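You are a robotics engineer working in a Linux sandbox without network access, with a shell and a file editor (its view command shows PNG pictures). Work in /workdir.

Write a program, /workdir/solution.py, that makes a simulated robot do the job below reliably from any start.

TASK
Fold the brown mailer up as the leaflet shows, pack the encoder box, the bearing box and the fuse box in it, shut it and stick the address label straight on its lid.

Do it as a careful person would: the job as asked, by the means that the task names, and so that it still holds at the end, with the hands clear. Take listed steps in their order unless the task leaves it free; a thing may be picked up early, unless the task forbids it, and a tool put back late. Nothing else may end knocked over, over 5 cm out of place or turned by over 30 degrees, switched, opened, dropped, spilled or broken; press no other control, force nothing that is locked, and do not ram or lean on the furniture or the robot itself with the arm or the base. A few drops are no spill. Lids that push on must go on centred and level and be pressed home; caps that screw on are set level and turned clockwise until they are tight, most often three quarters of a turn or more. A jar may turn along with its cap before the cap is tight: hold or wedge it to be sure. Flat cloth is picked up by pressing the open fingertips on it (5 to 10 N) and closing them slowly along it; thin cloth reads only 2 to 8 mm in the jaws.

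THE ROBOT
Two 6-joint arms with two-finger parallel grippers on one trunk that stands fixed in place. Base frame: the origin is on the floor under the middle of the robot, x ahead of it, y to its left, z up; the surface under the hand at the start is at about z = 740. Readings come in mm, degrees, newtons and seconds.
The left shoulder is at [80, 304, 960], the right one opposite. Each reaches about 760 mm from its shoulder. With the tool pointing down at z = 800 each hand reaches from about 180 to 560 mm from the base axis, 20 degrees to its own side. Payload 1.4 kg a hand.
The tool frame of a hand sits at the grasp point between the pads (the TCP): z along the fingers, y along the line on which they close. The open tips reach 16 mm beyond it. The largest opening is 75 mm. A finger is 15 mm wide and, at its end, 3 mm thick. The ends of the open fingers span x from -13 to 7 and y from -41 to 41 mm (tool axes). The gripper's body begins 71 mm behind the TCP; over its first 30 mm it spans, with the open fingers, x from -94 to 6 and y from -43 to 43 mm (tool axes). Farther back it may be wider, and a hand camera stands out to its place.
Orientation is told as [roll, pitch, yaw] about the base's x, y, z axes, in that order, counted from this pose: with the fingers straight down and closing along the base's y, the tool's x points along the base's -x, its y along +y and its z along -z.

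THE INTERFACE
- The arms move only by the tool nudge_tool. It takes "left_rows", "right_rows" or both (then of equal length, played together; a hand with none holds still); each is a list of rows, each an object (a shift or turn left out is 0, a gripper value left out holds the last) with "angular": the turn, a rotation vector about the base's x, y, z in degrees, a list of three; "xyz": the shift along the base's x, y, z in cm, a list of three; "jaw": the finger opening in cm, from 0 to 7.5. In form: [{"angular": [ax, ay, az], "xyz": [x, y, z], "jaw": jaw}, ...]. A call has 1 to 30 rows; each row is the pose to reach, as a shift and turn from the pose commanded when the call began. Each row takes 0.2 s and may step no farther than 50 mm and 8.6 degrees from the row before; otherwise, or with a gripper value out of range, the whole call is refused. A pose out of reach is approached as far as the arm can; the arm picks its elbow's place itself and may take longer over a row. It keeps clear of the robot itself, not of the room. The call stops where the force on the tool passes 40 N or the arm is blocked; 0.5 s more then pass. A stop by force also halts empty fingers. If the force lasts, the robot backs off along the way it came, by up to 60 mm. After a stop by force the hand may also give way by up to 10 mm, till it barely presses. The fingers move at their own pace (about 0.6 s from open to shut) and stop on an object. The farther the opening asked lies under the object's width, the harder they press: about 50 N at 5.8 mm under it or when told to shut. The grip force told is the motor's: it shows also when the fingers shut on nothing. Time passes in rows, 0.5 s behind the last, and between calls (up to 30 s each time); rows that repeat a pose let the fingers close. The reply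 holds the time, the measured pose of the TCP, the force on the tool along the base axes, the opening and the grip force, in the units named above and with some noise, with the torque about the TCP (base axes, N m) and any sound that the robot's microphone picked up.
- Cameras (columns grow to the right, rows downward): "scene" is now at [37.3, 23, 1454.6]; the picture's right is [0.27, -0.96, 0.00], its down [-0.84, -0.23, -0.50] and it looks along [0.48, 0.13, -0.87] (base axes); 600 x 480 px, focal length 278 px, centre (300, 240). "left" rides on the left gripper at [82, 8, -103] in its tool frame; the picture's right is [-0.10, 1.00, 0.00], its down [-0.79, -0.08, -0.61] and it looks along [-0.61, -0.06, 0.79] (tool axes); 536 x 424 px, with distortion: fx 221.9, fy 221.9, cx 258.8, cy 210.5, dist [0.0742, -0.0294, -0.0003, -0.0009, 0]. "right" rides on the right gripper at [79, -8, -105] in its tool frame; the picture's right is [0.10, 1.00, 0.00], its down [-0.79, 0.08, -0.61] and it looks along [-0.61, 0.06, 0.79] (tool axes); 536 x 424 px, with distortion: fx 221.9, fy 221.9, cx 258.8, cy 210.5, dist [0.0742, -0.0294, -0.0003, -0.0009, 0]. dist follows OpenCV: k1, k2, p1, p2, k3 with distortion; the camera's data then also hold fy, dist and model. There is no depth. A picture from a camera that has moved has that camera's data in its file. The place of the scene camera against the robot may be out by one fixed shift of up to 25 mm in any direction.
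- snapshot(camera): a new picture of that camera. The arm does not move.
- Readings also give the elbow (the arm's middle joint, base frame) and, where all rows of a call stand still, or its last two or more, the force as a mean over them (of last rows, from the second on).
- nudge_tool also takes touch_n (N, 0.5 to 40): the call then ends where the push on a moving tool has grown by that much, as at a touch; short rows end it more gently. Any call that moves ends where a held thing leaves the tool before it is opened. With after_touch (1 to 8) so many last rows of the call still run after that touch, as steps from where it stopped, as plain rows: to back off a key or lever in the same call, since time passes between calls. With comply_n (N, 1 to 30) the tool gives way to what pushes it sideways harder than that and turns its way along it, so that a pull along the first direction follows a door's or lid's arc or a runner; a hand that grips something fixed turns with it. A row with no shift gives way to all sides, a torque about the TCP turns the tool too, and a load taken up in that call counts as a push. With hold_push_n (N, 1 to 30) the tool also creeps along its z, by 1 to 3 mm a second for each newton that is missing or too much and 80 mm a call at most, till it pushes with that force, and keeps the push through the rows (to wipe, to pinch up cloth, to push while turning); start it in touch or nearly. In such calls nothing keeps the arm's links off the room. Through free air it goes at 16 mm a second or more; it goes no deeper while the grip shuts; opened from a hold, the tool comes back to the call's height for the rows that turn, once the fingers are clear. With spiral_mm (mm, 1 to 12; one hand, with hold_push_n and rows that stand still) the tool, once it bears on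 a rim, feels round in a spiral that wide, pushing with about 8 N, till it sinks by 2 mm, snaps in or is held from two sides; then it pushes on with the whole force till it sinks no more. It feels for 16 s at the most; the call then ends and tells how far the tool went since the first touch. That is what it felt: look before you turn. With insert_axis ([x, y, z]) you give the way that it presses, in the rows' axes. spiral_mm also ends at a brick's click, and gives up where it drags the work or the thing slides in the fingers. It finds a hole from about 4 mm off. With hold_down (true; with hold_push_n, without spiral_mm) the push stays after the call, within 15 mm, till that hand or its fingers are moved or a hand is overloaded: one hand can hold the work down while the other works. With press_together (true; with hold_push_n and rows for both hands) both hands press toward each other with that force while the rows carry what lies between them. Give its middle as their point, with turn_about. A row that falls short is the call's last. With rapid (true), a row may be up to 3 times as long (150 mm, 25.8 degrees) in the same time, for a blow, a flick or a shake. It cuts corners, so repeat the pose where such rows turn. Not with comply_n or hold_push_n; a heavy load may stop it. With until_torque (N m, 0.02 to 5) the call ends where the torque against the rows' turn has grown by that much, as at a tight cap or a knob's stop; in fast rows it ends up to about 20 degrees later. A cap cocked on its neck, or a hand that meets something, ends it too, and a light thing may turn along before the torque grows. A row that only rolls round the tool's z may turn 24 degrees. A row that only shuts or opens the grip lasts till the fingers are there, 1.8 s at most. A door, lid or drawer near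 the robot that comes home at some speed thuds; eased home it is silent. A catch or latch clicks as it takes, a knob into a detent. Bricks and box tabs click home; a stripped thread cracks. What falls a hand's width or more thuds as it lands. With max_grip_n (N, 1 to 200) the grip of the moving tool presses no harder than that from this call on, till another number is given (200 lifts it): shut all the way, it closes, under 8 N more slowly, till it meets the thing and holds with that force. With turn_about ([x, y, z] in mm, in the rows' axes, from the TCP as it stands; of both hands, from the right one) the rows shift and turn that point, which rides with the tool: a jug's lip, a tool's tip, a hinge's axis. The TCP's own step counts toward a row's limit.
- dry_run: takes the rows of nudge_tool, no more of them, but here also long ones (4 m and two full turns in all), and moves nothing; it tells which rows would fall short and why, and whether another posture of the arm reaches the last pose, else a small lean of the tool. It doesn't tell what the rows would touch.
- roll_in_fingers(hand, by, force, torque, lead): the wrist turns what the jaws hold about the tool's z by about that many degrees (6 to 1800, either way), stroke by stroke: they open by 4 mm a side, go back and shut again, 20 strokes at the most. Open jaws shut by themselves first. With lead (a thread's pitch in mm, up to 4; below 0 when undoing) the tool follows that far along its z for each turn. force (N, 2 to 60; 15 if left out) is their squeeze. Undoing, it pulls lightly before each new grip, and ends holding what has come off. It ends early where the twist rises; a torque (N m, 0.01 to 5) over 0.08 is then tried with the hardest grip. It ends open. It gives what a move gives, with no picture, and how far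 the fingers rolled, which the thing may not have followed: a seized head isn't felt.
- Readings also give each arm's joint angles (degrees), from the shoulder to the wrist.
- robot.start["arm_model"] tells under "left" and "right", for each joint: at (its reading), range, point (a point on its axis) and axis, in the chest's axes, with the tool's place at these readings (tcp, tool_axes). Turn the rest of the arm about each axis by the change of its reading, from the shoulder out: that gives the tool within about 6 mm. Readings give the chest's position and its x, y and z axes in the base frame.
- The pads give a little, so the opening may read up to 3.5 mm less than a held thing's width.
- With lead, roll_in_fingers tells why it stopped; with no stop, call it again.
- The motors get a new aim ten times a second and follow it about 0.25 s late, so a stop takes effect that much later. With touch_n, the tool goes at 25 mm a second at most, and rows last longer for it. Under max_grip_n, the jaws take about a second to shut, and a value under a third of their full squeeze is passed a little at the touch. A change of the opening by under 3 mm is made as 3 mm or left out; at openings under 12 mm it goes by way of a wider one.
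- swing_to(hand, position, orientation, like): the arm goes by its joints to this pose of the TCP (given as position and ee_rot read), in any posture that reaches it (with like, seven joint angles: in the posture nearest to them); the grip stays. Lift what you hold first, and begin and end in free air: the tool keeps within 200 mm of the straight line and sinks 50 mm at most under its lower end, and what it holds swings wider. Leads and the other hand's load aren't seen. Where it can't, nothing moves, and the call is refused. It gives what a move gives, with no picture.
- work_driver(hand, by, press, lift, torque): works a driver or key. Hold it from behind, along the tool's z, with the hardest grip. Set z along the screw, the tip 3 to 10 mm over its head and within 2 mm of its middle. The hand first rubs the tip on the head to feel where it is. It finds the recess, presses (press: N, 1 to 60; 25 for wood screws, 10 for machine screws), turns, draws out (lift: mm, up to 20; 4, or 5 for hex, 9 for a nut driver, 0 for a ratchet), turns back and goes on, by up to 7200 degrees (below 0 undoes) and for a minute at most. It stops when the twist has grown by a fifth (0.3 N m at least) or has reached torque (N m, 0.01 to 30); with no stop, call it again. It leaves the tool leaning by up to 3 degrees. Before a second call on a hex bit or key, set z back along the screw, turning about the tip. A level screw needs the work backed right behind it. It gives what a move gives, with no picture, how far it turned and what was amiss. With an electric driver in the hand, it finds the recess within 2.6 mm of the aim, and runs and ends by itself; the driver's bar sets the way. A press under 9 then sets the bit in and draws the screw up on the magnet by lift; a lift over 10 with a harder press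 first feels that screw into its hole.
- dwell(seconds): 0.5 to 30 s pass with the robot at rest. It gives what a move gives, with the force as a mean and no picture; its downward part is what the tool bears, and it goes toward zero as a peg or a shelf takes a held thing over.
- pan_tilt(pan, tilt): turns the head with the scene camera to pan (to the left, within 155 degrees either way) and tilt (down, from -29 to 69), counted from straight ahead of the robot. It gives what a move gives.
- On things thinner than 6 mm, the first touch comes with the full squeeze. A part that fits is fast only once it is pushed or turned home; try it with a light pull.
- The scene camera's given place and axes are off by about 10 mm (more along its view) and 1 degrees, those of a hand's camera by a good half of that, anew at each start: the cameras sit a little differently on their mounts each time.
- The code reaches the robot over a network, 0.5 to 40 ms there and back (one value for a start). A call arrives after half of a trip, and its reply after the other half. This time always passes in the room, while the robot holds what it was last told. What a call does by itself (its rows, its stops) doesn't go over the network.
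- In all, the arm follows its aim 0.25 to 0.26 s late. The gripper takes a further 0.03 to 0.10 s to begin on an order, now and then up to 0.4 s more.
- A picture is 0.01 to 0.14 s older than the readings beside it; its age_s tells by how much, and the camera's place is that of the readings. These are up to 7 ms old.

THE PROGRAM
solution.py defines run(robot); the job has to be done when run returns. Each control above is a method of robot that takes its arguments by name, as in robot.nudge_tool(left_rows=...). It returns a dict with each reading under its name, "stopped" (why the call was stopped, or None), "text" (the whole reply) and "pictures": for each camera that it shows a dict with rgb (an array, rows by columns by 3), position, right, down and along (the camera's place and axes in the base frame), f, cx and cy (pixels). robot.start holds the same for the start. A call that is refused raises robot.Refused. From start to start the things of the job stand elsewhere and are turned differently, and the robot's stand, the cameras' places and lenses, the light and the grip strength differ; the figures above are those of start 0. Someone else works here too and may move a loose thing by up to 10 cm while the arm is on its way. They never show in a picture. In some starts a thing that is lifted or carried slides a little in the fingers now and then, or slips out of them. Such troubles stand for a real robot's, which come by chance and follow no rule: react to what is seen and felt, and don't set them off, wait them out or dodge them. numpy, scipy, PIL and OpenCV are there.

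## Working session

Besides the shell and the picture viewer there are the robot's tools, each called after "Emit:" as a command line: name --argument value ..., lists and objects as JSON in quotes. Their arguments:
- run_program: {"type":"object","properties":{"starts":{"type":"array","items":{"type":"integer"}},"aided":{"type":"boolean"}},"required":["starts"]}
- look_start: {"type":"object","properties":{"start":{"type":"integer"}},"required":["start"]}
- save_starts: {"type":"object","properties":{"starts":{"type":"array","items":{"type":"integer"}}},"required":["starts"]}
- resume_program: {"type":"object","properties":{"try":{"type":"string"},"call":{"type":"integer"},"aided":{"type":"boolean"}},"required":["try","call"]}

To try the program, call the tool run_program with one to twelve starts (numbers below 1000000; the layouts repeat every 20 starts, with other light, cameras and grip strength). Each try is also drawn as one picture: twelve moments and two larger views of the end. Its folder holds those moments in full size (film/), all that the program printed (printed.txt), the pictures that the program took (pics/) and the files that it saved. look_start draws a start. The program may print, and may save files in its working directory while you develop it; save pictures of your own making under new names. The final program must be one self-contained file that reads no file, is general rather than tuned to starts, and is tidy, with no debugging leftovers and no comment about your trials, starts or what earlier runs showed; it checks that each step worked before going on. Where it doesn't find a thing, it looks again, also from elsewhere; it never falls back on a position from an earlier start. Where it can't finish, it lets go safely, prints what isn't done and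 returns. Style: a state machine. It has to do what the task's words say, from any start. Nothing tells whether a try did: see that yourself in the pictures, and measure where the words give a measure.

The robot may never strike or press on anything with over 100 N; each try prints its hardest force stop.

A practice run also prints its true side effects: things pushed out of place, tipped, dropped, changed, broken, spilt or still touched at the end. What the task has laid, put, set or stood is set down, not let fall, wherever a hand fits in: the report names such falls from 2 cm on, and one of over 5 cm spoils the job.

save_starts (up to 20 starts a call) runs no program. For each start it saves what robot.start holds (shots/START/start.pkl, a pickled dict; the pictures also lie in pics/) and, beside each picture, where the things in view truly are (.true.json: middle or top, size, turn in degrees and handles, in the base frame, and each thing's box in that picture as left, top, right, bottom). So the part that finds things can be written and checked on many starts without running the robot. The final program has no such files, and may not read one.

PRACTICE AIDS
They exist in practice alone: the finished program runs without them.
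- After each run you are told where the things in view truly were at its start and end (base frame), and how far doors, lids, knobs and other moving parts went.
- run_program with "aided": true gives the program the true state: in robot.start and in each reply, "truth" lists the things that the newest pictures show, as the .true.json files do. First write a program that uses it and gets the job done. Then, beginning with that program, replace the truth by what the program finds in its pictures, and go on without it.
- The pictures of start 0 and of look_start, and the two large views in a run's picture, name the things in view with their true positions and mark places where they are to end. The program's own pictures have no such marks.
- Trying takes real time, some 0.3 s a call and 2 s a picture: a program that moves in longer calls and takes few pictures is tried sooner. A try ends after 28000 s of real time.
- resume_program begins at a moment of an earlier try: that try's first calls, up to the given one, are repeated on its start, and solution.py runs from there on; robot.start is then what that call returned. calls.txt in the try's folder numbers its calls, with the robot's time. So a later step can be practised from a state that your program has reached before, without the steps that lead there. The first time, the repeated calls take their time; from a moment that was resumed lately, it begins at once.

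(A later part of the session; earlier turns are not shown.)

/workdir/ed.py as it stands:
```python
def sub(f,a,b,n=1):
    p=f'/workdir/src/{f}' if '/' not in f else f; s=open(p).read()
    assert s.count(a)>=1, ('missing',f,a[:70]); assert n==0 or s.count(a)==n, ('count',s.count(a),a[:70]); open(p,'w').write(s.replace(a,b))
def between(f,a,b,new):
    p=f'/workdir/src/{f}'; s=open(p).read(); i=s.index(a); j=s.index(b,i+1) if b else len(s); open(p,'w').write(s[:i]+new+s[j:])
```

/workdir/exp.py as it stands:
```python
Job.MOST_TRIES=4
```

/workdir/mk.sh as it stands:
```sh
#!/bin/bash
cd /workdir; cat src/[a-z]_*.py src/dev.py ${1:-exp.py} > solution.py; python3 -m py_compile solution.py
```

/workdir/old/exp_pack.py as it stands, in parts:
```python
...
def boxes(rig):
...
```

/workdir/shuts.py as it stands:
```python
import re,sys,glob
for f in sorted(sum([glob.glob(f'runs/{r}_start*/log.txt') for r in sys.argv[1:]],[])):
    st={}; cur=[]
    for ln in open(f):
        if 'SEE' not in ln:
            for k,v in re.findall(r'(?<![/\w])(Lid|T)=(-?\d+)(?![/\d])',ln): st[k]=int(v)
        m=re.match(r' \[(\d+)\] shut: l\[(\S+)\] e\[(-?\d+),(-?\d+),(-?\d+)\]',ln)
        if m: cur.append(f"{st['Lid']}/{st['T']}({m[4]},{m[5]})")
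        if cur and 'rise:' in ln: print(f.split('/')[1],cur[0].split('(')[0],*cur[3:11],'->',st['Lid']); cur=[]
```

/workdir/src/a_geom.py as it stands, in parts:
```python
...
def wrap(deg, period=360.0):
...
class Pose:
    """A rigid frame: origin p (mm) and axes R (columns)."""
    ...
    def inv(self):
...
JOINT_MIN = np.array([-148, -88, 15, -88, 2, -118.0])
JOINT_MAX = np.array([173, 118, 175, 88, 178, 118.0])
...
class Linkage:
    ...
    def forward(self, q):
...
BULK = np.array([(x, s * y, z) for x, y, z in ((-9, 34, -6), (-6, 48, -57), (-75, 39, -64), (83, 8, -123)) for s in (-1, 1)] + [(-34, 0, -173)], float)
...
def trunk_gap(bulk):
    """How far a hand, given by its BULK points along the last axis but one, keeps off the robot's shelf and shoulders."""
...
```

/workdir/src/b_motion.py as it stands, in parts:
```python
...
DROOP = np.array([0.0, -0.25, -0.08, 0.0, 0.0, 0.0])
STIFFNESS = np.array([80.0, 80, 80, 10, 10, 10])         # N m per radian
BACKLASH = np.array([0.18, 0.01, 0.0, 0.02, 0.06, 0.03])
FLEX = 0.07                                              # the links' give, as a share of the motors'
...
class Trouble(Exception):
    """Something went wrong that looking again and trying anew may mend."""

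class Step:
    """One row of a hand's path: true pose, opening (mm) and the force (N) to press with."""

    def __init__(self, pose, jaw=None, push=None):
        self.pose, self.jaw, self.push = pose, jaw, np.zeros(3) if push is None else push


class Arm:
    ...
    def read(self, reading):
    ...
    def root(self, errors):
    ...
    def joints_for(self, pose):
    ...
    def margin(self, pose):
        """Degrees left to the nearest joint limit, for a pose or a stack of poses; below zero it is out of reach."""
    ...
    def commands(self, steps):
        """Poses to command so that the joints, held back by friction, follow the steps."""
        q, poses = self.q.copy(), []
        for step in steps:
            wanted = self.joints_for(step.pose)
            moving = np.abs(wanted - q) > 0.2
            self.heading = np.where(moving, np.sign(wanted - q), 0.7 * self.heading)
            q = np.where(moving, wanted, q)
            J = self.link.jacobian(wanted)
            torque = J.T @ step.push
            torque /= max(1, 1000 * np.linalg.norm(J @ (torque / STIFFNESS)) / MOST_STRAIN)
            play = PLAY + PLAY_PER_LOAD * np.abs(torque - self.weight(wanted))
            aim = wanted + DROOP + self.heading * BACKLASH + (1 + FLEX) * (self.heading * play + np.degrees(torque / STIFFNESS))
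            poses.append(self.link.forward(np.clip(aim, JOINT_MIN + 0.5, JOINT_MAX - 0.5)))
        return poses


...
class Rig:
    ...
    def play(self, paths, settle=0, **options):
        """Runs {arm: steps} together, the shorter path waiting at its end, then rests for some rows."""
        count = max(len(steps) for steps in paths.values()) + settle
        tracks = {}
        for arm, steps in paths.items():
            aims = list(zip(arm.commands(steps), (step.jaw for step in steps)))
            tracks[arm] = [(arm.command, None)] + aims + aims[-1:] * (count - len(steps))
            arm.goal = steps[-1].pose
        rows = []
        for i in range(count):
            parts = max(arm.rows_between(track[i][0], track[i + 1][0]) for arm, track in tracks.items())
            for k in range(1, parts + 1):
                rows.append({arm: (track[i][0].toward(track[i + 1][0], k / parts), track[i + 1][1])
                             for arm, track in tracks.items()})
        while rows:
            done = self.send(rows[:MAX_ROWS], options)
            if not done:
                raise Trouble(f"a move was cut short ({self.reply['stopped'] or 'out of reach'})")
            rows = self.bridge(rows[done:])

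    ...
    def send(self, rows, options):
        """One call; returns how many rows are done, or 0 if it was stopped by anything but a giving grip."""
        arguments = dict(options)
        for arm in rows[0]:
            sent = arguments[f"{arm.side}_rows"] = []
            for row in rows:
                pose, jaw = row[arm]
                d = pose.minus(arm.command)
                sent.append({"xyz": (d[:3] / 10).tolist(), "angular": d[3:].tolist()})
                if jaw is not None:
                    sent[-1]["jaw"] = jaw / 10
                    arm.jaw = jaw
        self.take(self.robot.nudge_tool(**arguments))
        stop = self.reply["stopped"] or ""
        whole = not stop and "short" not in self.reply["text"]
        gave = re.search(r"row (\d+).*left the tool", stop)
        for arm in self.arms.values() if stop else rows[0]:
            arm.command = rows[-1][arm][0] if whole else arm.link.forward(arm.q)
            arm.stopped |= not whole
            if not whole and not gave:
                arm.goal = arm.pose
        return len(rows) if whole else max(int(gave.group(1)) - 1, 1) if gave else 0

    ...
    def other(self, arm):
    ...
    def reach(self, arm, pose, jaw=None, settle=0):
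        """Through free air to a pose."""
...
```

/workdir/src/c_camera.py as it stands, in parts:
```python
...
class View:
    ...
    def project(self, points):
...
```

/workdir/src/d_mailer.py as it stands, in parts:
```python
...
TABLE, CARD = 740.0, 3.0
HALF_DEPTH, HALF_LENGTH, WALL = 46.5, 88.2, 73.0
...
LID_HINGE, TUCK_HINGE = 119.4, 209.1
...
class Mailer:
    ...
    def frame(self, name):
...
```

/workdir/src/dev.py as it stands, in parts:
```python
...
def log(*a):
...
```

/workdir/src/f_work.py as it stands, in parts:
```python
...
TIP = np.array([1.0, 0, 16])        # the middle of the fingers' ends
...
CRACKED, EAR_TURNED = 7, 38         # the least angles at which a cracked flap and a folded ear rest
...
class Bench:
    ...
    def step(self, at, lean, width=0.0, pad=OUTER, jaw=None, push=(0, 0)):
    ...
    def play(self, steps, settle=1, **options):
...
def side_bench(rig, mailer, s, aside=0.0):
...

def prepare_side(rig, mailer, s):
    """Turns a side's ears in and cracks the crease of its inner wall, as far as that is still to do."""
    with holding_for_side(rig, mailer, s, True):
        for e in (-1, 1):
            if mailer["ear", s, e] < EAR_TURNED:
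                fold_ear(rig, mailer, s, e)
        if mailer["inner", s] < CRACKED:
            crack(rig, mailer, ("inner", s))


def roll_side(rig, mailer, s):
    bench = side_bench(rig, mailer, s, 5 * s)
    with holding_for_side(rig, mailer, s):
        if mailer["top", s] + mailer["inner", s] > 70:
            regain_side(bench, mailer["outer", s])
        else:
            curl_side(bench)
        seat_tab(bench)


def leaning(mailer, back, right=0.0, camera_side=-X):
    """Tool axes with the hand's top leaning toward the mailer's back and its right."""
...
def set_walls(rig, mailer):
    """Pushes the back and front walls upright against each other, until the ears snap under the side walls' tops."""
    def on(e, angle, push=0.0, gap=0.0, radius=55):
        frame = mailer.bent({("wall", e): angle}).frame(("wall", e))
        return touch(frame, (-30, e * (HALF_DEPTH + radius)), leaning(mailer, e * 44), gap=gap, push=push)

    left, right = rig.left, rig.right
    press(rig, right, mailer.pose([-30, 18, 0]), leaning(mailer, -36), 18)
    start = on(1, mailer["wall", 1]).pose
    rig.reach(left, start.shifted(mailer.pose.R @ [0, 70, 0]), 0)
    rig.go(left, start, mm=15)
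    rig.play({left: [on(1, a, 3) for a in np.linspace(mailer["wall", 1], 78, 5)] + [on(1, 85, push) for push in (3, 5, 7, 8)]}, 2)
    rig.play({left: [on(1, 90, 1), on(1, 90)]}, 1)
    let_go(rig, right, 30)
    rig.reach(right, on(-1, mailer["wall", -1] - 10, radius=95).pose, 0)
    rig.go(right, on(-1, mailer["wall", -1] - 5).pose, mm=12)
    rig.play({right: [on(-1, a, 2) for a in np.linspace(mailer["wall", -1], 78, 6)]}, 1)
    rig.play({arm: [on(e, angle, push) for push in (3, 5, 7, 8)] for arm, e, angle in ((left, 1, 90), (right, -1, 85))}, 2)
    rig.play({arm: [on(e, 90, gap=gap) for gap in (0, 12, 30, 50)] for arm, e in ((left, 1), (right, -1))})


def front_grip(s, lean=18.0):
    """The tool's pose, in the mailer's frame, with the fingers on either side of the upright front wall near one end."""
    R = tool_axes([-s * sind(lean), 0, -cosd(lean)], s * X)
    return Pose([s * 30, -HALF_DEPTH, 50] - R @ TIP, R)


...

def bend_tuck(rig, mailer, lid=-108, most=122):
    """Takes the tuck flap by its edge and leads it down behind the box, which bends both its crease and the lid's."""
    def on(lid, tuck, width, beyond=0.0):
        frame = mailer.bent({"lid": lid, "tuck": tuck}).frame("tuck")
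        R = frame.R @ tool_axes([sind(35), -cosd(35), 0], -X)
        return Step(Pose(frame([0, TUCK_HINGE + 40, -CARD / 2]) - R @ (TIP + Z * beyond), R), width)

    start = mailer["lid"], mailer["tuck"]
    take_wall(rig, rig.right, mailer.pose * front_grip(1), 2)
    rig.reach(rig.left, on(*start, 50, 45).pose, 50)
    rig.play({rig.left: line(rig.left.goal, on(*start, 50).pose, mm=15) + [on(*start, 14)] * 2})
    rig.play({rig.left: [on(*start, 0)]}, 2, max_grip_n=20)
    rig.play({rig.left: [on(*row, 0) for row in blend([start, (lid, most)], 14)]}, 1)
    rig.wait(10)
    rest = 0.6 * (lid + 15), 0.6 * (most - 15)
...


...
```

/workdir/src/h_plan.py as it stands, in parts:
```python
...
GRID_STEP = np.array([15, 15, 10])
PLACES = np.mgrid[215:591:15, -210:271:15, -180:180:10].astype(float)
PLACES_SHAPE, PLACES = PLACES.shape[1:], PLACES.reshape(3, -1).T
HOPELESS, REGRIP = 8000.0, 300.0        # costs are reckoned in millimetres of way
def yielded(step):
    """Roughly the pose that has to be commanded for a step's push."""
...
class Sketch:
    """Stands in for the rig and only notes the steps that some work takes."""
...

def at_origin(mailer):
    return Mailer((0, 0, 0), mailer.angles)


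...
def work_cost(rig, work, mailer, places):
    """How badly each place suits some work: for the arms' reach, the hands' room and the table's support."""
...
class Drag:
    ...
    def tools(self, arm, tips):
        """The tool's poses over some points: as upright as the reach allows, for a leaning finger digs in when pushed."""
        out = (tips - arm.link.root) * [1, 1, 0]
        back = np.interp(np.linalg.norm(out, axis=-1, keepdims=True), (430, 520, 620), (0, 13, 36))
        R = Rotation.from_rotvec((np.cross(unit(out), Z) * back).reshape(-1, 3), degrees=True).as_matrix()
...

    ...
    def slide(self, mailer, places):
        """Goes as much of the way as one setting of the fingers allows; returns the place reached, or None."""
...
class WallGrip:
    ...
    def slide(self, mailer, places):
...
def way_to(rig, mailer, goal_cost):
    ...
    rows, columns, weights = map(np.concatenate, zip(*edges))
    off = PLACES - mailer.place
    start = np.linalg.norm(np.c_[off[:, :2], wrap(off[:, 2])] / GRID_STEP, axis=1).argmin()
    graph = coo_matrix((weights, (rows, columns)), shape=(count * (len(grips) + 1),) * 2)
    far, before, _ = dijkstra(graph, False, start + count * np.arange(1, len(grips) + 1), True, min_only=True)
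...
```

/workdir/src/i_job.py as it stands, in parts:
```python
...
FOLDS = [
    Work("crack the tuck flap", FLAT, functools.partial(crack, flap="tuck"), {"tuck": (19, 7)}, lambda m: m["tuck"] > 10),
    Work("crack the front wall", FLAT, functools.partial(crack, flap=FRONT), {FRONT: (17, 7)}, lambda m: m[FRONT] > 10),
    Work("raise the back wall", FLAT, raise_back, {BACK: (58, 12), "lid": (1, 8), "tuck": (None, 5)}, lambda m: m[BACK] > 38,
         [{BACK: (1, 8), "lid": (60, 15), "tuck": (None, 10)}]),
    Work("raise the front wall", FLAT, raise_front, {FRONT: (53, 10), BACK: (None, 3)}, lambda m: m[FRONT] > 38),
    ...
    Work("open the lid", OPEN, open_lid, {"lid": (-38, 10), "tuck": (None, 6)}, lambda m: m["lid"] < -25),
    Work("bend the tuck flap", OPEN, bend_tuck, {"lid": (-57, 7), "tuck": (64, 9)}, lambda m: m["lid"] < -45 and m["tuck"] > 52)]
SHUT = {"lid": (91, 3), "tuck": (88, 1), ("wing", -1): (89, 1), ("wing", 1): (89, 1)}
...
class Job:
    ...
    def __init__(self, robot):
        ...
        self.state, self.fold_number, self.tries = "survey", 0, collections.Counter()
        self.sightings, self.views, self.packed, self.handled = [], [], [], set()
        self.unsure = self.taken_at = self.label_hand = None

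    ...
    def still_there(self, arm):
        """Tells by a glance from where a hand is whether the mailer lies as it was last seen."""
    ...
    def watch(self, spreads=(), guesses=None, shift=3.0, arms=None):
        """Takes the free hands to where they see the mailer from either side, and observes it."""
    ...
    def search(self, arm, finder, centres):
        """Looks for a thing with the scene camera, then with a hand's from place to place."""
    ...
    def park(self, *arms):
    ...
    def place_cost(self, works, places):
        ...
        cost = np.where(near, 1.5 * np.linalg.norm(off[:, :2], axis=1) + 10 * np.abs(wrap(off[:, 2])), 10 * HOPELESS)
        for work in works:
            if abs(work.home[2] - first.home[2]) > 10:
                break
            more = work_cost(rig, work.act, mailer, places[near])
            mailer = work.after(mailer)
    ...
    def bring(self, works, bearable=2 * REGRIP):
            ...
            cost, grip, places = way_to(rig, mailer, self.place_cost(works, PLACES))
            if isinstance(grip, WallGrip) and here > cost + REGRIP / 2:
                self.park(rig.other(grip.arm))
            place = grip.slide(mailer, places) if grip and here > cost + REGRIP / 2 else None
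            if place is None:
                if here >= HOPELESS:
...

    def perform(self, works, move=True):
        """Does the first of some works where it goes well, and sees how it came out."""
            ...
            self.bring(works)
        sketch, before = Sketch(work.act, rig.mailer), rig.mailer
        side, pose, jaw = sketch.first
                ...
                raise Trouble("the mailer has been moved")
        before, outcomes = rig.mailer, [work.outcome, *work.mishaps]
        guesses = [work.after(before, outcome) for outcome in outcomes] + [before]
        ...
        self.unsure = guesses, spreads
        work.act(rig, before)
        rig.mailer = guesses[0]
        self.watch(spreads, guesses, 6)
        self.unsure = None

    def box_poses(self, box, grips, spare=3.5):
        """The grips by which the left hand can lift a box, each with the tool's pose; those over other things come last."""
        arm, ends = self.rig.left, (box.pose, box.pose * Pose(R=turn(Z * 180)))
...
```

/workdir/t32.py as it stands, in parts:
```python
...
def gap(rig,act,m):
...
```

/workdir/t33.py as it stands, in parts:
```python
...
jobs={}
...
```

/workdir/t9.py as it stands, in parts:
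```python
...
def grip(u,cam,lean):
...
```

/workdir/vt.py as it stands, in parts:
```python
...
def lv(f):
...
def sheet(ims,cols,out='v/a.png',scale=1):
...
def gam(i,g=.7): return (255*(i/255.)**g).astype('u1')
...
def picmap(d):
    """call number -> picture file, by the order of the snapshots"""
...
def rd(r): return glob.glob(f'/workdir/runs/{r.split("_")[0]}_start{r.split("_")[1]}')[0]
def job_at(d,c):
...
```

```bash
cd /workdir; python3 - <<'E'
from ed import *
sub('f_work.py','def front_grip(s, lean=18.0):','def front_grip(s, lean=33.0):')
sub('f_work.py','Pose([s * 30, -HALF_DEPTH, 50] - R @ TIP, R)','Pose([s * 40, -HALF_DEPTH, 48] - R @ TIP, R)')
sub('f_work.py','def bend_tuck(rig, mailer, lid=-108, most=122):','def bend_tuck(rig, mailer, lid=-108, most=122, aside=0):')
sub('f_work.py','frame([0, TUCK_HINGE + 40, -CARD / 2])','frame([aside, TUCK_HINGE + 40, -CARD / 2])')
E
./mk.sh exp.py; cat > t34.py <<'E'
exec(open('t33.py').read().split("for lean,u")[0])
for aside in (0,-15,-30,-45):
    act=functools.partial(bend_tuck,aside=aside); o=[]
    for (r,k),(rig,m) in jobs.items():
        if k==12:
            g=gap(rig,act,m); sk=Sketch(act,m)
            o.append(f'{g[0]}({g[3]}-{g[4]}) m{min(rig.left.margin(s.pose) for s in sk.left.steps):.0f} c{work_cost(rig,act,m,m.place[None])[0]:.0f}')
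    print(aside,' | '.join(o))
j=job_at(rd('158_13'),279)[0]; rig=j.rig; m=rig.mailer; print(m.place,rig.right.errors.round(1))
sk=Sketch(FOLDS[5].act,m)
for st in sk.right.steps[:9]:
    p=yielded(st); a=rig.right
    print(round(trunk_gap(p(BULK))),round(trunk_gap(a.root(a.errors).inv()(p(BULK)))),round(trunk_gap(a.link.forward(a.joints_for(p))(BULK))),round(trunk_gap(a.commands([st])[0](BULK))),st.push)
E
python3 t34.py; sed -n 100,122p runs/158_start13/log.txt | cut -c1-200
```

```text
{('158_16', 9): array([ 378.,   74., -800.]), ('158_16', 12): array([ 405.,   58., -773.]), ('158_19', 9): array([384.,  61., -78.]), ('158_19', 12): array([401.,  51., -55.]), ('158_9', 9): array([ 385.,   61., -439.]), ('158_9', 12): array([ 397.,   47., -415.]), ('156_0', 9): array([ 399.,   59., -439.]), ('156_0', 12): array([ 380.,   48., -410.]), ('156_4', 9): array([399.,  60., -79.]), ('156_4', 12): array([413.,  54., -49.])}
0 4(4-4) m23 c0 | 5(4-4) m22 c0 | 8(4-4) m17 c240 | 10(4-4) m12 c0 | 16(4-4) m18 c0
-15 6(4-4) m23 c0 | 6(4-4) m22 c0 | 9(4-4) m17 c15 | 10(4-4) m12 c0 | 15(4-4) m19 c0
-30 11(4-4) m23 c0 | 11(4-4) m22 c0 | 13(4-4) m17 c0 | 13(4-4) m12 c0 | 17(4-4) m20 c0
-45 18(4-4) m23 c0 | 18(4-4) m22 c0 | 20(4-4) m17 c0 | 18(4-4) m12 c0 | 21(4-4) m20 c0
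[ 353.1   72.3 -110.2] [ 0.4  0.   0.   2.1 -0.5 -2.4 -2.7  0.7 -3.3  0.1 -0.9  0.   3.   4.7 -3.   0.4 -0.3  0.1]
29 31 40 31 [0. 0. 0.]
23 24 33 25 [0. 0. 0.]
20 22 30 22 [0. 0. 0.]
19 20 29 21 [0. 0. 0.]
19 20 28 7 [-0. -0. -9.]
20 20 29 -4 [ -0.  -0. -18.]
19 20 29 21 [0. 0. 0.]
23 24 33 25 [0. 0. 0.]
31 32 41 32 [0. 0. 0.]
 [248] fold_ear: l[-81,-46,44] e[1,-2,-2] w0.0 M[ 368.   70. -111.] F=47 Lfe=109 |l f-:Lfe1 f+:Lfe-0
 [249] fold_ear: l[-162,-50,64] e[-1,3,1] w0.0 M[ 368.   70. -111.] Lfe=55 |l 
 [251] fold_ear: l[-114,94,22] e[2,-3,-5] w0.0  |l 
 [252] fold_ear: l[-110,53,35] e[2,0,-1] w0.0 M[ 368.   70. -111.] B=79 Lbe=23 |l f+:Lbe-1@[8,11,-8]
 [253] fold_ear: l[-106,41,40] e[-1,4,0] w0.0 M[ 368.   70. -111.] Lbe=53 |l f+:Lbe1
 [254] fold_ear: l[-80,42,42] e[1,0,-3] w0.0 M[ 368.   70. -111.] B=54 Lbe=108 |l f-:Lbe1 f+:Lbe1
 [255] fold_ear: l[-160,58,64] e[0,5,1] w0.0 M[ 368.   70. -111.] Lbe=54 |l 
 [257] enter: l[-208,-24,13] e[2,0,0] w73.9  |l 
 [258] crack: l[-202,-25,1] e[-3,-1,-1] w74.2  |l f+:Li-2
 [259] crack: l[-203,-25,-3] e[-1,0,-1] w73.9  |l f-:Lo-1 f-:Lt-1 f-:Li1 f+:Li-1
 [260] crack: l[-203,-24,-3] e[-2,0,-3] w72.3 F[5,4,20] M[ 368.   70. -111.] Li=2 |l f-:Lo1 f-:Lt-1 f-:Li-1 f+:Li-2
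 [261] crack: l[-200,-24,13] e[-1,0,-3] w69.0 F[2,4,22] M[ 368.   70. -111.] Lt=1 Li=27 |l f-:Lo1 f-:Lt-2 f-:Li-2 f-:Lbe0@[-73,-61,-66] f+:Li-3
   STOP 262 stopped in row 2 (left hand): the held thing left the tool; the commanded pose is now the measured one
 [263] crack: l[-203,-25,18] e[-5,-1,2] w63.0 M[ 368.   70. -111.] Lt=6 Li=24 |l f-:Li-1 f+:Li-2
 [264] crack: l[-211,-23,52] e[-1,1,-2] w72.9 M[ 368.   70. -111.] B=51 Lt=0 Li=8 |l 
 [265] let_go<holding_for_side: r[51,-4,69] e[-1,0,-3] w74.9  |r 
   resync left
   resync right
 [274] SEE 3v 708/756 d[-14.9   2.3   0.8] Lid=-3/0 Li=9/8 Lfe=54/54 Lbe=55/54
== fold5 roll the left side in call 274 t=519 real=1393 M[ 368.   70. -111.] F=48 B=51 T=14 Li=8 Lfe=54 Lbe=54
 [277] GLANCE True d[-14.9   2.7   1.2]
   SHORT 279 right hand out of reach, approached as far as the arm can: row 7 (row 7: the arm would meet the robot's body; short by 3.0 mm and 1.0 degrees)
 [279] press<hold: r[76,-35,-4] e[0,0,0] w0.0 F[0,0,16] M[ 368.   71. -111.]  |r f-:floor-2 f+:floor-1
```

```bash
cd /workdir; python3 - <<'E'
from ed import *
sub('f_work.py','def bend_tuck(rig, mailer, lid=-108, most=122, aside=0):','def bend_tuck(rig, mailer, lid=-108, most=122):')
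sub('f_work.py','frame([aside, TUCK_HINGE + 40, -CARD / 2])','frame([-35, TUCK_HINGE + 40, -CARD / 2])')
sub('b_motion.py','''            aim = wanted + DROOP + self.heading * BACKLASH + (1 + FLEX) * (self.heading * play + np.degrees(torque / STIFFNESS))
            poses.append(self.link.forward(np.clip(aim, JOINT_MIN + 0.5, JOINT_MAX - 0.5)))
''','''            aim = wanted + DROOP + self.heading * (BACKLASH + (1 + FLEX) * play)
            strain = (1 + FLEX) * np.degrees(torque / STIFFNESS)
            for share in (1, 0.85, 0.7, 0.55, 0.4):
                pose = self.link.forward(np.clip(aim + share * strain, JOINT_MIN + 0.5, JOINT_MAX - 0.5))
                if not step.push.any() or trunk_gap(pose(BULK)) > 0:
                    break
            poses.append(pose)
''')
sub('b_motion.py','''follow the steps."""''','''follow the steps.

        A push is lessened where its command would lie in the trunk, which the robot would refuse."""''')
E
python3 shuts.py 156 158 2>&1 | cut -c1-230 | tail -30; grep -n 'shut' runs/158_start19/log.txt | head -24 | cut -c1-220
```

```text
156_start0 -56/65 -11/111(1,-1) -8/123(4,-1) -5/123(-3,1) 13/121(-4,3) 34/121(-5,4) 47/121(-6,4) 58/121(-4,4) 54/111(8,5) -> 92
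156_start3 -55/63 -13/113(4,-2) -8/125(3,-1) -3/123(-1,3) 15/122(-2,4) 36/122(-4,4) 48/122(-4,4) 59/120(-4,3) 56/111(6,5) -> 91
156_start4 -53/62 -11/112(2,-1) -6/126(2,-3) -4/123(-2,1) 14/122(-3,2) 35/122(-7,2) 48/122(-6,3) 59/122(-5,3) 54/111(6,6) -> 92
156_start5 -56/64 -12/113(2,-2) -8/126(3,-2) -3/120(-3,3) 16/120(-4,3) 36/120(-4,4) 49/118(-3,3) 60/118(-2,4) 57/110(7,5) -> 92
158_start19 -48/54 -2/100(-5,2) 1/117(-3,2) 8/104(-9,9) 27/104(-13,4) 47/98(-8,3) 57/97(-9,3) 67/94(-9,2) 68/69(1,1) -> 45
158_start19 47/49 45/49(6,-12) 45/49(9,-14) 45/49(-2,0) 45/49(-1,1) 64/49(-1,1) 75/49(-1,3) 86/49(-1,4) 86/49(4,0) -> 49
158_start19 49/52 49/52(5,-12) 49/52(8,-16) 49/52(-2,1) 49/52(-3,-1) 66/52(-3,-1) 76/52(-3,2) 86/52(-2,5) 86/50(5,0) -> 49
158_start19 49/52 49/52(4,-14) 49/52(6,-13) 49/52(-3,-1) 49/52(-3,0) 66/52(-4,-1) 76/52(-3,2) 86/52(-1,4) 86/50(4,0) -> 49
158_start9 -52/62 -10/108(1,1) -4/124(0,-1) -4/124(-2,1) 13/124(-4,4) 34/124(-2,5) 46/118(-6,5) 57/118(-3,5) 52/111(10,8) -> 92
365:== shut  call 699 t=1318 real=2730 M[388.  65. -50.] F=89 B=89 Lid=-48 T=54 Lo=90 Lt=90 Li=90 Lfe=89 Lbe=89 Lw=85 Ro=90 Rt=91 Ri=89 Rfe=89 Rbe=89 Rw=91
367: [708] shut: l[2,151,157] e[2,-3,0] w70.2  |l 
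368: [709] shut: l[-1,102,160] e[-1,-3,-1] w70.2 M[388.  65. -50.] B=90 Lid=-26 T=66 |l f-:T0
369: [710] shut: l[-1,62,152] e[-1,-7,0] w70.2 M[388.  65. -50.] Lid=-9 T=81 |l f-:T0
370: [711] shut: l[-1,48,139] e[-1,-5,2] w70.5 M[388.  65. -50.] Lid=-2 T=100 |l f-:T1
371: [712] shut: l[-2,46,131] e[-2,-3,2] w65.1 M[388.  65. -50.] Lid=1 T=117 |l f-:T-0
372: [713] shut: l[-1,24,143] e[-1,-9,9] w38.1 M[388.  65. -50.] Lid=8 T=104 |l f-:T0 f+:Lid1
373: [714] shut: l[-1,1,131] e[-1,-13,4] w38.1 M[388.  65. -50.] Lid=27 Lw=87 |l f-:T-0 f+:Lid0
374: [715] shut: l[-1,-19,114] e[3,-8,3] w38.1 M[397.  67. -49.] Lid=47 T=98 Lw=88 |l f-:T-0 f+:Lid1
375: [716] shut: l[0,-27,103] e[4,-9,3] w38.1 M[397.  67. -49.] Lid=57 T=97 |l f-:T1 f+:Lid0
376: [717] shut: l[0,-34,90] e[5,-9,2] w38.1 M[398.  68. -48.] F=91 Lid=67 T=94 |l f-:T1 f+:Lid1
377: [718] shut: l[-2,-40,89] e[3,1,1] w50.5 M[403.  73. -48.] Lid=68 T=69 |l f-:T-0 f+:Lid0
378: [719] shut: l[-5,-44,87] e[1,5,-1] w62.6 M[403.  73. -48.] Lid=72 T=63 |l f+:Lid0
379: [720] shut: l[-5,-49,87] e[0,8,0] w74.5 M[402.  73. -48.] Lid=76 |l f+:Lid0
380: [721] shut: l[-5,-52,79] e[0,7,1] w74.5 M[402.  73. -48.] Lid=84 T=61 |l f+:Lid-0
381: [722] shut: l[-5,-52,78] e[0,7,5] w74.5 M[402.  73. -48.] Lid=86 T=52 |l f+:Lid-0
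382: [723] shut: l[-4,-52,78] e[1,7,4] w74.5 M[402.  73. -48.] T=48 |l f+:Lid-0
385:!! TROUBLE shut the lid is not shut
387:== shut  call 734 t=1369 real=2816 M[401.  72. -48.] F=91 B=91 Lid=45 T=49 Lo=90 Lt=90 Li=89 Lfe=89 Lbe=89 Lw=89 Ro=90 Rt=91 Ri=89 Rfe=89 Rbe=89 Rw=91
390: [739] reach<shut: l[1,-27,132] e[2,2,-1] w70.5 M[401.  71. -48.] Lid=47 |l f+:Lid1
391: [740] shut: l[0,-26,127] e[1,-1,1] w70.2  |l f+:Lid-0
392: [741] shut: l[-5,98,160] e[-4,-8,-1] w70.5 M[401.  71. -48.] Lid=45 |l 
393: [742] shut: l[-5,66,142] e[-4,-4,-10] w70.5  |l 
394: [743] shut: l[-4,60,124] e[-3,6,-12] w70.5  |l 
```

```bash
cd /workdir; python3 - <<'E'
from ed import *
sub('b_motion.py','''class Step:
''','''class OutOfReach(Trouble):
    """The robot would not go as far as it was told."""


class Step:
''')
sub('b_motion.py','''                raise Trouble(f"a move was cut short ({self.reply['stopped'] or 'out of reach'})")''',
'''                stop = self.reply["stopped"]
                raise Trouble(f"a move was cut short ({stop})") if stop else OutOfReach("a move fell short")''')
sub('i_job.py','''self.sightings, self.views, self.packed, self.handled = [], [], [], set()''','''self.sightings, self.views, self.packed, self.shunned, self.handled = [], [], [], [], set()''')
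sub('i_job.py','''        for work in works:
            if abs(work.home[2] - first.home[2]) > 10:
                break
''','''        for name, place in self.shunned:
            cost += (name == first.name) * 5 * REGRIP * np.exp(-apart(places, place, 35, 18) ** 2)
        for work in works:
            if abs(work.home[2] - first.home[2]) > 10:
                break
''')
sub('h_plan.py','''def at_origin(mailer):''','''def apart(places, place, mm, deg):
    """How far places lie from one, counted in so many millimetres and degrees."""
    off = places - place
    return np.hypot(np.linalg.norm(off[..., :2], axis=-1) / mm, wrap(off[..., 2]) / deg)


def at_origin(mailer):''')
sub('h_plan.py','''    off = PLACES - mailer.place
    start = np.linalg.norm(np.c_[off[:, :2], wrap(off[:, 2])] / GRID_STEP, axis=1).argmin()
''','''    start = apart(PLACES, mailer.place, *GRID_STEP[1:]).argmin()
''')
sub('i_job.py','''            if isinstance(grip, WallGrip) and here > cost + REGRIP / 2:
                self.park(rig.other(grip.arm))
            place = grip.slide(mailer, places) if grip and here > cost + REGRIP / 2 else None
''','''            worth = grip and here > cost + REGRIP / 2 and (here > HOPELESS / 3 or apart(places, mailer.place, 11, 6).max() > 1)
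            if worth and isinstance(grip, WallGrip):
                self.park(rig.other(grip.arm))
            place = grip.slide(mailer, places) if worth else None
''')
between('i_job.py','        sketch, before = Sketch(work.act, rig.mailer), rig.mailer','        before, outcomes =','''        before = rig.mailer
        if not self.still_there(self.approach(work)):
            self.watch(shift=12)
            if np.abs(rig.mailer.place - before.place).max() > 12:
                raise Trouble("the mailer has been moved")
            self.approach(work)
''')
sub('i_job.py','''        work.act(rig, before)
        rig.mailer = guesses[0]
''','''        try:
            work.act(rig, before)
        except OutOfReach:
            self.shunned.append((work.name, before.place))
            raise
        rig.mailer = guesses[0]
''')
sub('i_job.py','''    def perform(self, works, move=True):''','''    def approach(self, work):
        """Parks an arm that a work doesn't need, and takes the first that it does to its start; returns that one."""
        rig, sketch = self.rig, Sketch(work.act, self.rig.mailer)
        side, pose, jaw = sketch.first
        arm = rig.arms[side]
        if not getattr(sketch, rig.other(arm).side).steps:
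            self.park(rig.other(arm))
        rig.reach(arm, pose, jaw, settle=1)
        return arm

    def perform(self, works, move=True):''')
sub('i_job.py','m["lid"] < -45 and m["tuck"] > 52','m["lid"] < -47 and m["tuck"] > 57')
sub('f_work.py','for push in (3, 5, 7, 8)]}, 2)\n    rig.play({left: [on(1, 90, 1)','for push in (3, 5, 7, 8.5, 10)]}, 2)\n    rig.play({left: [on(1, 90, 1)')
sub('f_work.py','for push in (3, 5, 7, 8)] for arm, e, angle','for push in (3, 5, 7, 8.5, 10)] for arm, e, angle')
sub('f_work.py','''def prepare_side(rig, mailer, s):''','''def prepare_side(rig, mailer, s, anew=False):''')
sub('f_work.py','''            if mailer["ear", s, e] < EAR_TURNED:''','''            if anew or mailer["ear", s, e] < EAR_TURNED:''')
sub('f_work.py','''    bench = side_bench(rig, mailer, s, 5 * s)
    with holding''','''    """Rolls a side over its ears and locks it. If it has failed to rise before, an ear was in its way."""
    bench = side_bench(rig, mailer, s, 5 * s)
    if rig.attempt and mailer["outer", s] < 25 and mailer["top", s] + mailer["inner", s] < 70:
        prepare_side(rig, mailer, s, anew=True)
    with holding''')
E
./mk.sh exp.py; grep -n 'set_walls\|fold8' runs/158_start9/log.txt | cut -c1-200 | head -20; for s in 15 19; do echo; grep -n -B9 -A1 'holds 0\|held up' runs/158_start$s/log.txt | cut -c1-210 | head -36; done
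```

```text
360:== fold8 set the walls upright call 672 t=1292 real=2636 M[420.  87.  90.] F=48 B=51 T=14 Lo=88 Lt=88 Li=91 Lfe=88 Lbe=88 Ro=88 Rt=88 Ri=92 Rfe=88 Rbe=88
368: [694] press<set_walls: r[-30,19,1] e[0,1,4] w0.0 F[2,1,14]  |r f-:floor-0
369: [696] set_walls: l[-28,87,45] e[2,3,6] w0.0 M[388.  76.   0.] B=55 Lid=16 |l f-:B0 f-:Lid0 body:Lid-4 body:T1
370: [697] set_walls: l[-30,61,52] e[0,5,-1] w0.0 M[388.  76.   0.] B=78 Lid=5 Lt=90 Li=89 Ri=90 |l f-:B-1 f+:B1
371: [698] set_walls: l[-30,60,49] e[0,9,-4] w0.0  |l f-:B-1 f+:B2
372: [699] let_go<set_walls: r[-28,23,34] e[2,1,3] w0.0 M[389.  73.   1.]  |r 
373: [700] reach<set_walls: r[-33,-125,53] e[0,-7,-1] w0.0 M[389.  72.   1.] Rbe=89 |r 
374: [701] set_walls: r[-35,-88,34] e[-2,-4,1] w0.0  |r f+:F-3@[4,7,-2]
375: [702] set_walls: r[-33,-61,48] e[-3,-5,-3] w0.0 M[388.  70.   0.] t4 F=70 Rfe=89 |r f-:F-3 f+:F-6@[-14,5,-5]
376: [703] set_walls: l[-30,63,48] e[0,6,-5] w0.0 r[-32,-54,50] e[-2,-6,-3] w0.0 M[388.  70.   0.] t4 F=78 Lt=89 Li=90 |l  |r f-:F-2 f+:F-4
377: [704] set_walls: l[-28,106,53] e[2,-1,0] w0.0 r[-30,-96,53] e[0,-2,0] w0.0 M[388.  71.   0.] Lt=87 Li=92 |l  |r 
380:!! TROUBLE fold8 failed to set the walls upright
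382:== fold8 set the walls upright call 714 t=1369 real=2761 M[388.  71.   0.] F=78 B=78 Lid=5 T=14 Lo=90 Lt=87 Li=92 Lfe=89 Lbe=89 Ro=88 Rt=87 Ri=92 Rfe=89 Rbe=89
388: [722] press<set_walls: r[-28,26,24] e[6,11,27] w0.0 F[-4,0,24] M[394.  76.   3.] F=90 |r f-:F-0@[-74,-26,-61] body:F-7
389: [724] set_walls: l[-34,55,51] e[-1,0,-2] w0.0  |l 
390: [725] set_walls: l[-37,46,54] e[-3,-6,1] w0.0 M[394.  76.   3.] t1 B=91 |l f-:B-3 f+:B-1
391: [726] set_walls: l[-34,47,52] e[0,0,-1] w0.0  |l f-:B-1 f+:B-0
392: [727] let_go<set_walls: r[-26,25,55] e[0,-2,2] w0.0 M[394.  74.   3.]  |r 
393: [729] set_walls: r[-42,-68,50] e[-2,-1,0] w0.0  |r 
394: [730] set_walls: r[-41,-58,54] e[-2,4,3] w0.0  |r 

9-    [ 0.5 -0.1  0.3 -2.1  0.7 -0.8 -5.6  1.7  0.1  0.1 -0.7  0.  -6.   6.3  2.7  0.1 -0.4  0.1]
10-== clear  call 57 t=82 real=116 M[269. -53. -81.] 
11-   box 59_left bearing box (array([228. , 299.1, 140.5]), 739) ([231.0, 300.0, 748.0], -40.0, 0)
12- [60] take_box: l[-353,21,25] e[1,0,-1] w75.1  |l 
13- [61] take_box: l[-353,21,0] e[1,0,-1] w75.1  |l 
14- [62] take_box: l[-354,19,1] e[0,-1,0] w53.9  |l 
15- [63] take_box: l[-354,19,1] e[0,-1,0] w47.8  |l 
16- [64] take_box: l[-353,23,40] e[1,3,-2] w48.4  |l 
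17-   STOP 65 stopped in row 1 (left hand): the held thing left the tool; the commanded pose is now the measured one
18:!! TROUBLE clear the left hand holds 0 mm instead of 42 to 51
19- [67] free_hands: l[-536,198,105] e[-2,9,-9] w0.0 LOW-1  |l 
--
39- [101] leave_box: l[-542,260,7] e[0,1,8] w41.5  |l 
40- [102] leave_box: l[-539,257,52] e[2,-1,-2] w64.4  |l 
41-   box 104_left encoder box (array([356.2, 208.8,  65.2]), 743) ([358.0, 211.0, 748.0], 65.0, 0)
42- [105] take_box: l[-242,133,30] e[1,2,1] w75.1  |l 
43- [106] take_box: l[-241,133,5] e[2,2,0] w75.1  |l 
44- [107] take_box: l[-242,132,4] e[1,0,-1] w58.0  |l 
45- [108] take_box: l[-242,132,4] e[0,0,-1] w51.6  |l 
46- [109] take_box: l[-242,132,44] e[0,1,-1] w51.6  |l 
47- [111] leave_box: l[-456,351,36] e[-1,30,36] w51.6  |l 
48:!! TROUBLE clear the left hand is held up 47 mm from where it should be
49- [112] free_hands: l[-453,341,100] e[2,-2,-5] w51.6  |l 

16- [80] leave_box: l[-492,54,2] e[0,-2,3] w51.6  |l 
17- [81] leave_box: l[-494,57,55] e[-1,1,1] w73.7  |l 
18-   box 86_left fuse box (array([564.1, 352.3,  97. ]), 742) ([567.0, 354.0, 748.0], 97.0, 0)
19- [87] take_box: l[-294,214,27] e[0,1,-2] w73.7  |l 
20- [88] take_box: l[-293,213,3] e[0,1,-1] w73.7  |l 
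21- [89] take_box: l[-294,210,-3] e[0,-3,-7] w47.5  |l 
22- [90] take_box: l[-294,210,2] e[0,-2,-3] w41.6  |l 
23-   STOP 91 stopped in row 3 (left hand): the held thing left the tool; the commanded pose is now the measured one
24- [92] take_box: l[-294,213,50] e[0,0,6] w0.0  |l 
25:!! TROUBLE clear the left hand holds 0 mm instead of 36 to 45
26- [94] free_hands: l[-563,135,113] e[0,0,0] w0.0  |l 
```

```bash
cd /workdir; ls runs/158_start15 | grep -v 'ck_\|fit_'; sed -n 19,75p runs/158_start15/log.txt | cut -c1-190; python3 - <<'E'
from vt import *
d=rd('158_15'); pm=picmap(d); print({c:os.path.basename(f) for c,f in pm.items() if 56<c<135})
E
```

```text
calls.txt
cks.txt
film
film.png
log.txt
pics
printed.txt
solution.py
 [67] free_hands: l[-536,198,105] e[-2,9,-9] w0.0 LOW-1  |l 
 [68] reach<watch: l[-134,-1,196] e[0,-2,-1] w0.0 LOW-1  |l 
   resync left
   resync right
 [76] SEE 3v 696/816 d[-0.5  0.3  0.9] 
== clear  call 76 t=114 real=152 M[269. -53. -81.] 
   box 81_left bearing box (array([238.5, 294.3, 140.3]), 737) ([240.0, 296.0, 748.0], -40.0, 0)
 [82] take_box: l[-346,30,22] e[1,0,-1] w74.5  |l 
 [83] take_box: l[-346,30,-2] e[1,0,0] w74.5  |l 
 [84] take_box: l[-345,31,-1] e[2,1,0] w53.6  |l 
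 [85] take_box: l[-346,31,-1] e[1,1,1] w47.8  |l 
 [86] take_box: l[-344,34,37] e[2,4,-2] w47.8  |l 
 [88] leave_box: l[-528,167,0] e[0,3,1] w47.8  |l 
 [89] leave_box: l[-526,164,53] e[2,0,-1] w69.9  |l 
   box 94_left fuse box (array([499.5, 291.4,  30.4]), 744) ([502.0, 292.0, 748.0], 30.0, 0)
 [95] take_box: l[-297,288,31] e[2,1,1] w74.8  |l 
 [96] take_box: l[-297,290,7] e[3,3,1] w74.8  |l 
 [97] take_box: l[-296,289,6] e[4,2,0] w47.8  |l 
 [98] take_box: l[-297,288,6] e[2,2,0] w41.5  |l 
 [99] take_box: l[-298,286,44] e[2,-1,-2] w41.5  |l 
 [101] leave_box: l[-542,260,7] e[0,1,8] w41.5  |l 
 [102] leave_box: l[-539,257,52] e[2,-1,-2] w64.4  |l 
   box 104_left encoder box (array([356.2, 208.8,  65.2]), 743) ([358.0, 211.0, 748.0], 65.0, 0)
 [105] take_box: l[-242,133,30] e[1,2,1] w75.1  |l 
 [106] take_box: l[-241,133,5] e[2,2,0] w75.1  |l 
 [107] take_box: l[-242,132,4] e[1,0,-1] w58.0  |l 
 [108] take_box: l[-242,132,4] e[0,0,-1] w51.6  |l 
 [109] take_box: l[-242,132,44] e[0,1,-1] w51.6  |l 
 [111] leave_box: l[-456,351,36] e[-1,30,36] w51.6  |l 
!! TROUBLE clear the left hand is held up 47 mm from where it should be
 [112] free_hands: l[-453,341,100] e[2,-2,-5] w51.6  |l 
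 [114] leave_box: l[-240,131,4] e[3,0,-1] w51.6  |l 
 [115] leave_box: l[-240,130,60] e[3,-1,0] w71.6  |l 
 [120] SEE 3v 688/799 d[-0.9  0.3  0.9] 
== clear  call 120 t=188 real=247 M[269. -53. -81.] 
   box 125_left encoder box (array([356.3, 206.4,  65.4]), 743) ([358.0, 208.0, 748.0], 65.0, 0)
 [126] take_box: l[-240,133,29] e[0,1,0] w74.5  |l 
 [127] take_box: l[-239,133,5] e[1,2,0] w74.5  |l 
 [128] take_box: l[-240,132,4] e[0,1,-1] w57.7  |l 
 [129] take_box: l[-239,132,4] e[1,0,-1] w51.6  |l 
 [130] take_box: l[-239,132,44] e[1,1,-2] w51.6  |l 
 [132] leave_box: l[-454,321,4] e[1,1,5] w51.6  |l 
 [133] leave_box: l[-453,318,51] e[2,-1,-3] w73.7  |l 
== centre  call 133 t=213 real=279 M[269. -53. -81.] 
   WAY cost 703 best goal 143@[320.  60.   0.] ('Drag', 'left', array([0., 0., 0.])) [320.  45.   0.]
 [136] slide: l[-48,208,0] e[2,-2,0] w0.0 r[168,10,0] e[-2,0,0] w0.0  |l f-:Lid-0 f-:T0 f+:Lid-0 f+:T-0 |r f-:Rt-0 f-:Ri-1 f+:Ro2 f+:Rt-0 f+:Ri-0
 [137] slide: l[-63,212,0] e[-5,1,1] w0.0 r[171,38,0] e[-6,19,1] w0.0 M[295. -24. -58.]  |l f-:Lid-0 f-:T-0 f+:Lid-1 f+:T-1 |r f-:Rt-1 f-:Ri-1 f+:Ro1 f+:Rt-1 f+:Ri-1
   STOP 138 stopped in row 5 (left hand): the force on the tool passed its limit at 40 N (the readings are from after the stop); the commanded pose is now the measured one
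 [138] slide: l[-84,214,-2] e[0,0,0] w0.0 r[173,55,-4] e[0,0,0] w0.0 M[304.  -6. -43.]  |l f-:T1 |r 
!! TROUBLE centre a move was cut short (stopped in row 5 (left hand): the force on the tool passed its limit at 40 N (the readings are fro
 [139] free_hands: l[-88,217,66] e[0,-1,-2] w0.0  |l 
 [140] free_hands: r[176,46,64] e[3,-3,-2] w0.0  |r 
   resync right
   resync left
 [149] SEE 3v 723/874 d[0.3 0.8 0.1] 
== centre  call 149 t=241 real=322 M[304.  -6. -43.] 
   WAY cost 579 best goal 143@[320.  60.   0.] ('Drag', 'left', array([0., 0., 0.])) [320.  45.   0.]
{125: '150_left.png', 123: '148_scene.png', 120: '145_right.png', 119: '144_left.png', 118: '143_scene.png', 104: '126_left.png', 94: '115_left.png', 81: '099_left.png', 79: '097_scene.png', 76: '093_right.png', 75: '092_left.png', 74: '091_scene.png', 59: '071_left.png', 57: '069_scene.png'}
```

```bash
cd /workdir; python3 - <<'E'
from vt import *
d=rd('158_15'); a=gam(cv2.imread(d+'/pics/143_scene.png')[...,::-1]); b=gam(cv2.imread(d+'/pics/148_scene.png')[...,::-1])
j=job_at(d,120)[0]; rig=j.rig; v=lv(d+'/pics/143_scene.png'); v.pose=rig.head
a=np.ascontiguousarray(a)
for p in ([-456,351,36],[-455,321,0]):
    w=rig.mailer.pose(p); print(w); cv2.circle(a,tuple(v.project(w).round().astype(int).ravel().tolist()),3,(255,0,0),-1)
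print({k:b_.place for k,b_ in rig.table.boxes.items()})
sheet([a[40:340,0:330],b[40:340,0:330]],2,scale=1.7)
E
sed -n 108,113p runs/158_start15/calls.txt | cut -c1-200
```

```text
[535.2 457.  779. ]
[505.8 450.8 743. ]
{'bearing box': array([340. , 495. ,  34.9]), 'fuse box': array([430. , 525. ,  31.3])}
108 165.9 s nudge_tool
109 167.0 s nudge_tool
110 169.6 s nudge_tool
111 171.8 s nudge_tool
112 174.1 s nudge_tool
113 176.7 s nudge_tool
```

View /workdir/v/a.png

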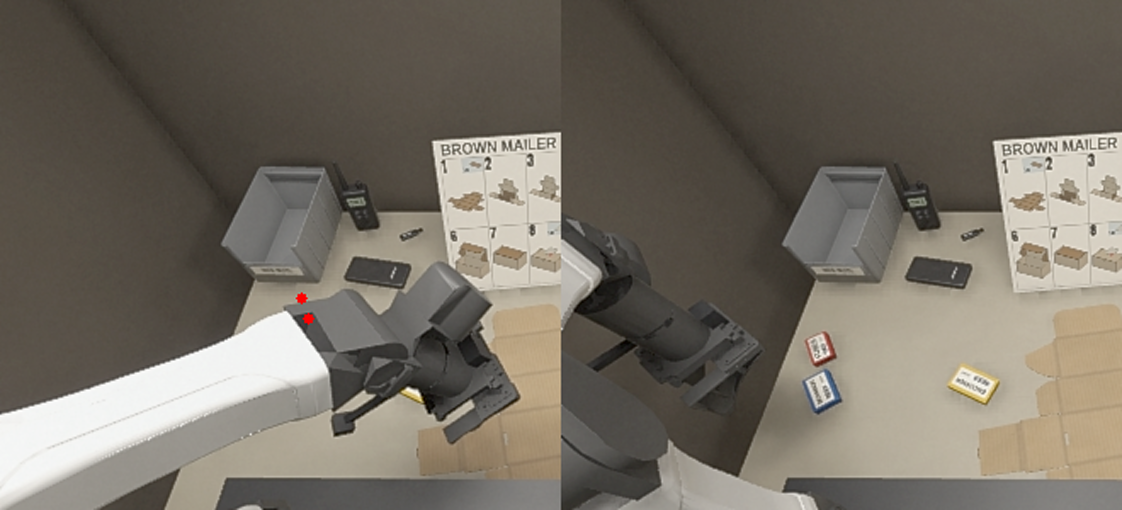

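```bash
cd /workdir; cat > t35.py <<'E'
import re,glob,numpy as np
for f in sorted(glob.glob('runs/15[68]_start*/log.txt')):
    L=open(f).read().split('\n'); prev=None; M=None; stop=None
    for ln in L:
        m=re.findall(r'M\[\s*(-?\d+)\.\s+(-?\d+)\.\s+(-?\d+)\.\]',ln)
        if m: M=np.array(m[-1],float)
        if 'STOP' in ln and 'force' in ln: stop=re.search(r'\((\w+) hand',ln).group(1)[0]
        t=re.search(r'slide: l\[(-?\d+),(-?\d+),(-?\d+)\].* r\[(-?\d+),(-?\d+),(-?\d+)\]',ln)
        if t:
            v=np.array(t.groups(),float).reshape(2,3); c,s=np.cos(np.radians(M[2])),np.sin(np.radians(M[2]))
            w=M[:2]+v[:,:2]@np.array([[c,s],[-s,c]])
            F=re.findall(r'F\[.*?\]',ln)
            if prev is not None and v[0,2]<20 and (stop or any(int(x.split(',')[-1][:-1])>20 for x in F)):
                o=[]
                for k,root in enumerate(([60,300],[60,-300])):
                    out=w[k]-root; r=np.linalg.norm(out); out/=r; d=w[k]-prev[k]
                    o.append(f"{'lr'[k]} r={r:.0f} out={d@out:.0f} inward_y={d[1]*(-1,1)[k]:.0f}")
                print(f[5:16],ln[:6],'STOP',stop,o,F)
            prev=w if v[0,2]<20 else None; stop=None
E
python3 t35.py
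```

```text
156_start2/  [73]  STOP l ['l r=443 out=-6 inward_y=-1', 'r r=529 out=7 inward_y=7'] []
156_start6/  [86]  STOP r ['l r=441 out=33 inward_y=-16', 'r r=402 out=-71 inward_y=-14'] []
158_start15  [138] STOP l ['l r=341 out=-69 inward_y=-66', 'r r=462 out=75 inward_y=65'] []
158_start17  [114] STOP l ['l r=299 out=-42 inward_y=-5', 'r r=446 out=14 inward_y=20'] []
158_start19  [138] STOP l ['l r=305 out=-49 inward_y=11', 'r r=489 out=20 inward_y=19'] []
```

```bash
cd /workdir; python3 - <<'E'
from ed import *
sub('h_plan.py','''as upright as the reach allows, for a leaning finger digs in when pushed."""''','''with the tips plumb under the wrist if it can reach, or else they dig in."""''')
sub('h_plan.py','(430, 520, 620), (0, 13, 36))','(235, 290, 480, 520, 620), (2, 8, 8, 13, 36))')
sub('f_work.py','leaning(mailer, -36), 18)','leaning(mailer, np.interp(mailer["wall", -1], (55, 78), (-36, -18))), 18)')
E
./mk.sh exp.py; cat fk.sh; (timeout 550 ./fk.sh 3 5 2>&1 | tail -20 | cut -c1-200)
```

```text
#!/bin/bash
cd /workdir; A=(); B=(); i=0; for s in "$@"; do if ((i++%2)); then B+=($s); else A+=($s); fi; done
(timeout 570 python3 fake.py ${A[@]} > v/f1.txt 2>&1 & timeout 570 python3 fake.py ${B[@]} > v/f2.txt 2>&1; wait); cat v/f1.txt v/f2.txt | grep -v '^The m'; for s in "$@"; do grep 'WAY\|LOW\|ROUTE\|TROUB' v/fake$s.txt | sed 's/array//; s/  */ /g' | awk -v s=$s '/WAY/{split($0,a," "); if (a[6]+0<400) next} {print s": "$0}' | cut -c1-150; done
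3 done 13 t=892 cpu=28 calls=431 ways 8 LOW 0 ROUTE 7
5 done 13 t=876 cpu=28 calls=424 ways 7 LOW 0 ROUTE 7
3:  ROUTE right penalty [0] ends [20. -0.]
3:  ROUTE right penalty [0] ends [-0. -0.]
3:  ROUTE right penalty [0] ends [20. -0.]
3:  ROUTE right penalty [0] ends [20. -0.]
3:  ROUTE right penalty [0] ends [-0. -0.]
3:  ROUTE right penalty [2255.] ends [20. 18.]
3:  ROUTE left penalty [3036.] ends [20. 20.]
5:  ROUTE right penalty [0] ends [20. -0.]
5:  ROUTE right penalty [0] ends [-0. -0.]
5:  ROUTE right penalty [0] ends [20. -0.]
5:  ROUTE right penalty [0] ends [20. -0.]
5:  ROUTE right penalty [0] ends [-0. -0.]
5:  ROUTE right penalty [2255.] ends [20. 18.]
5:  ROUTE left penalty [3036.] ends [20. 20.]
```

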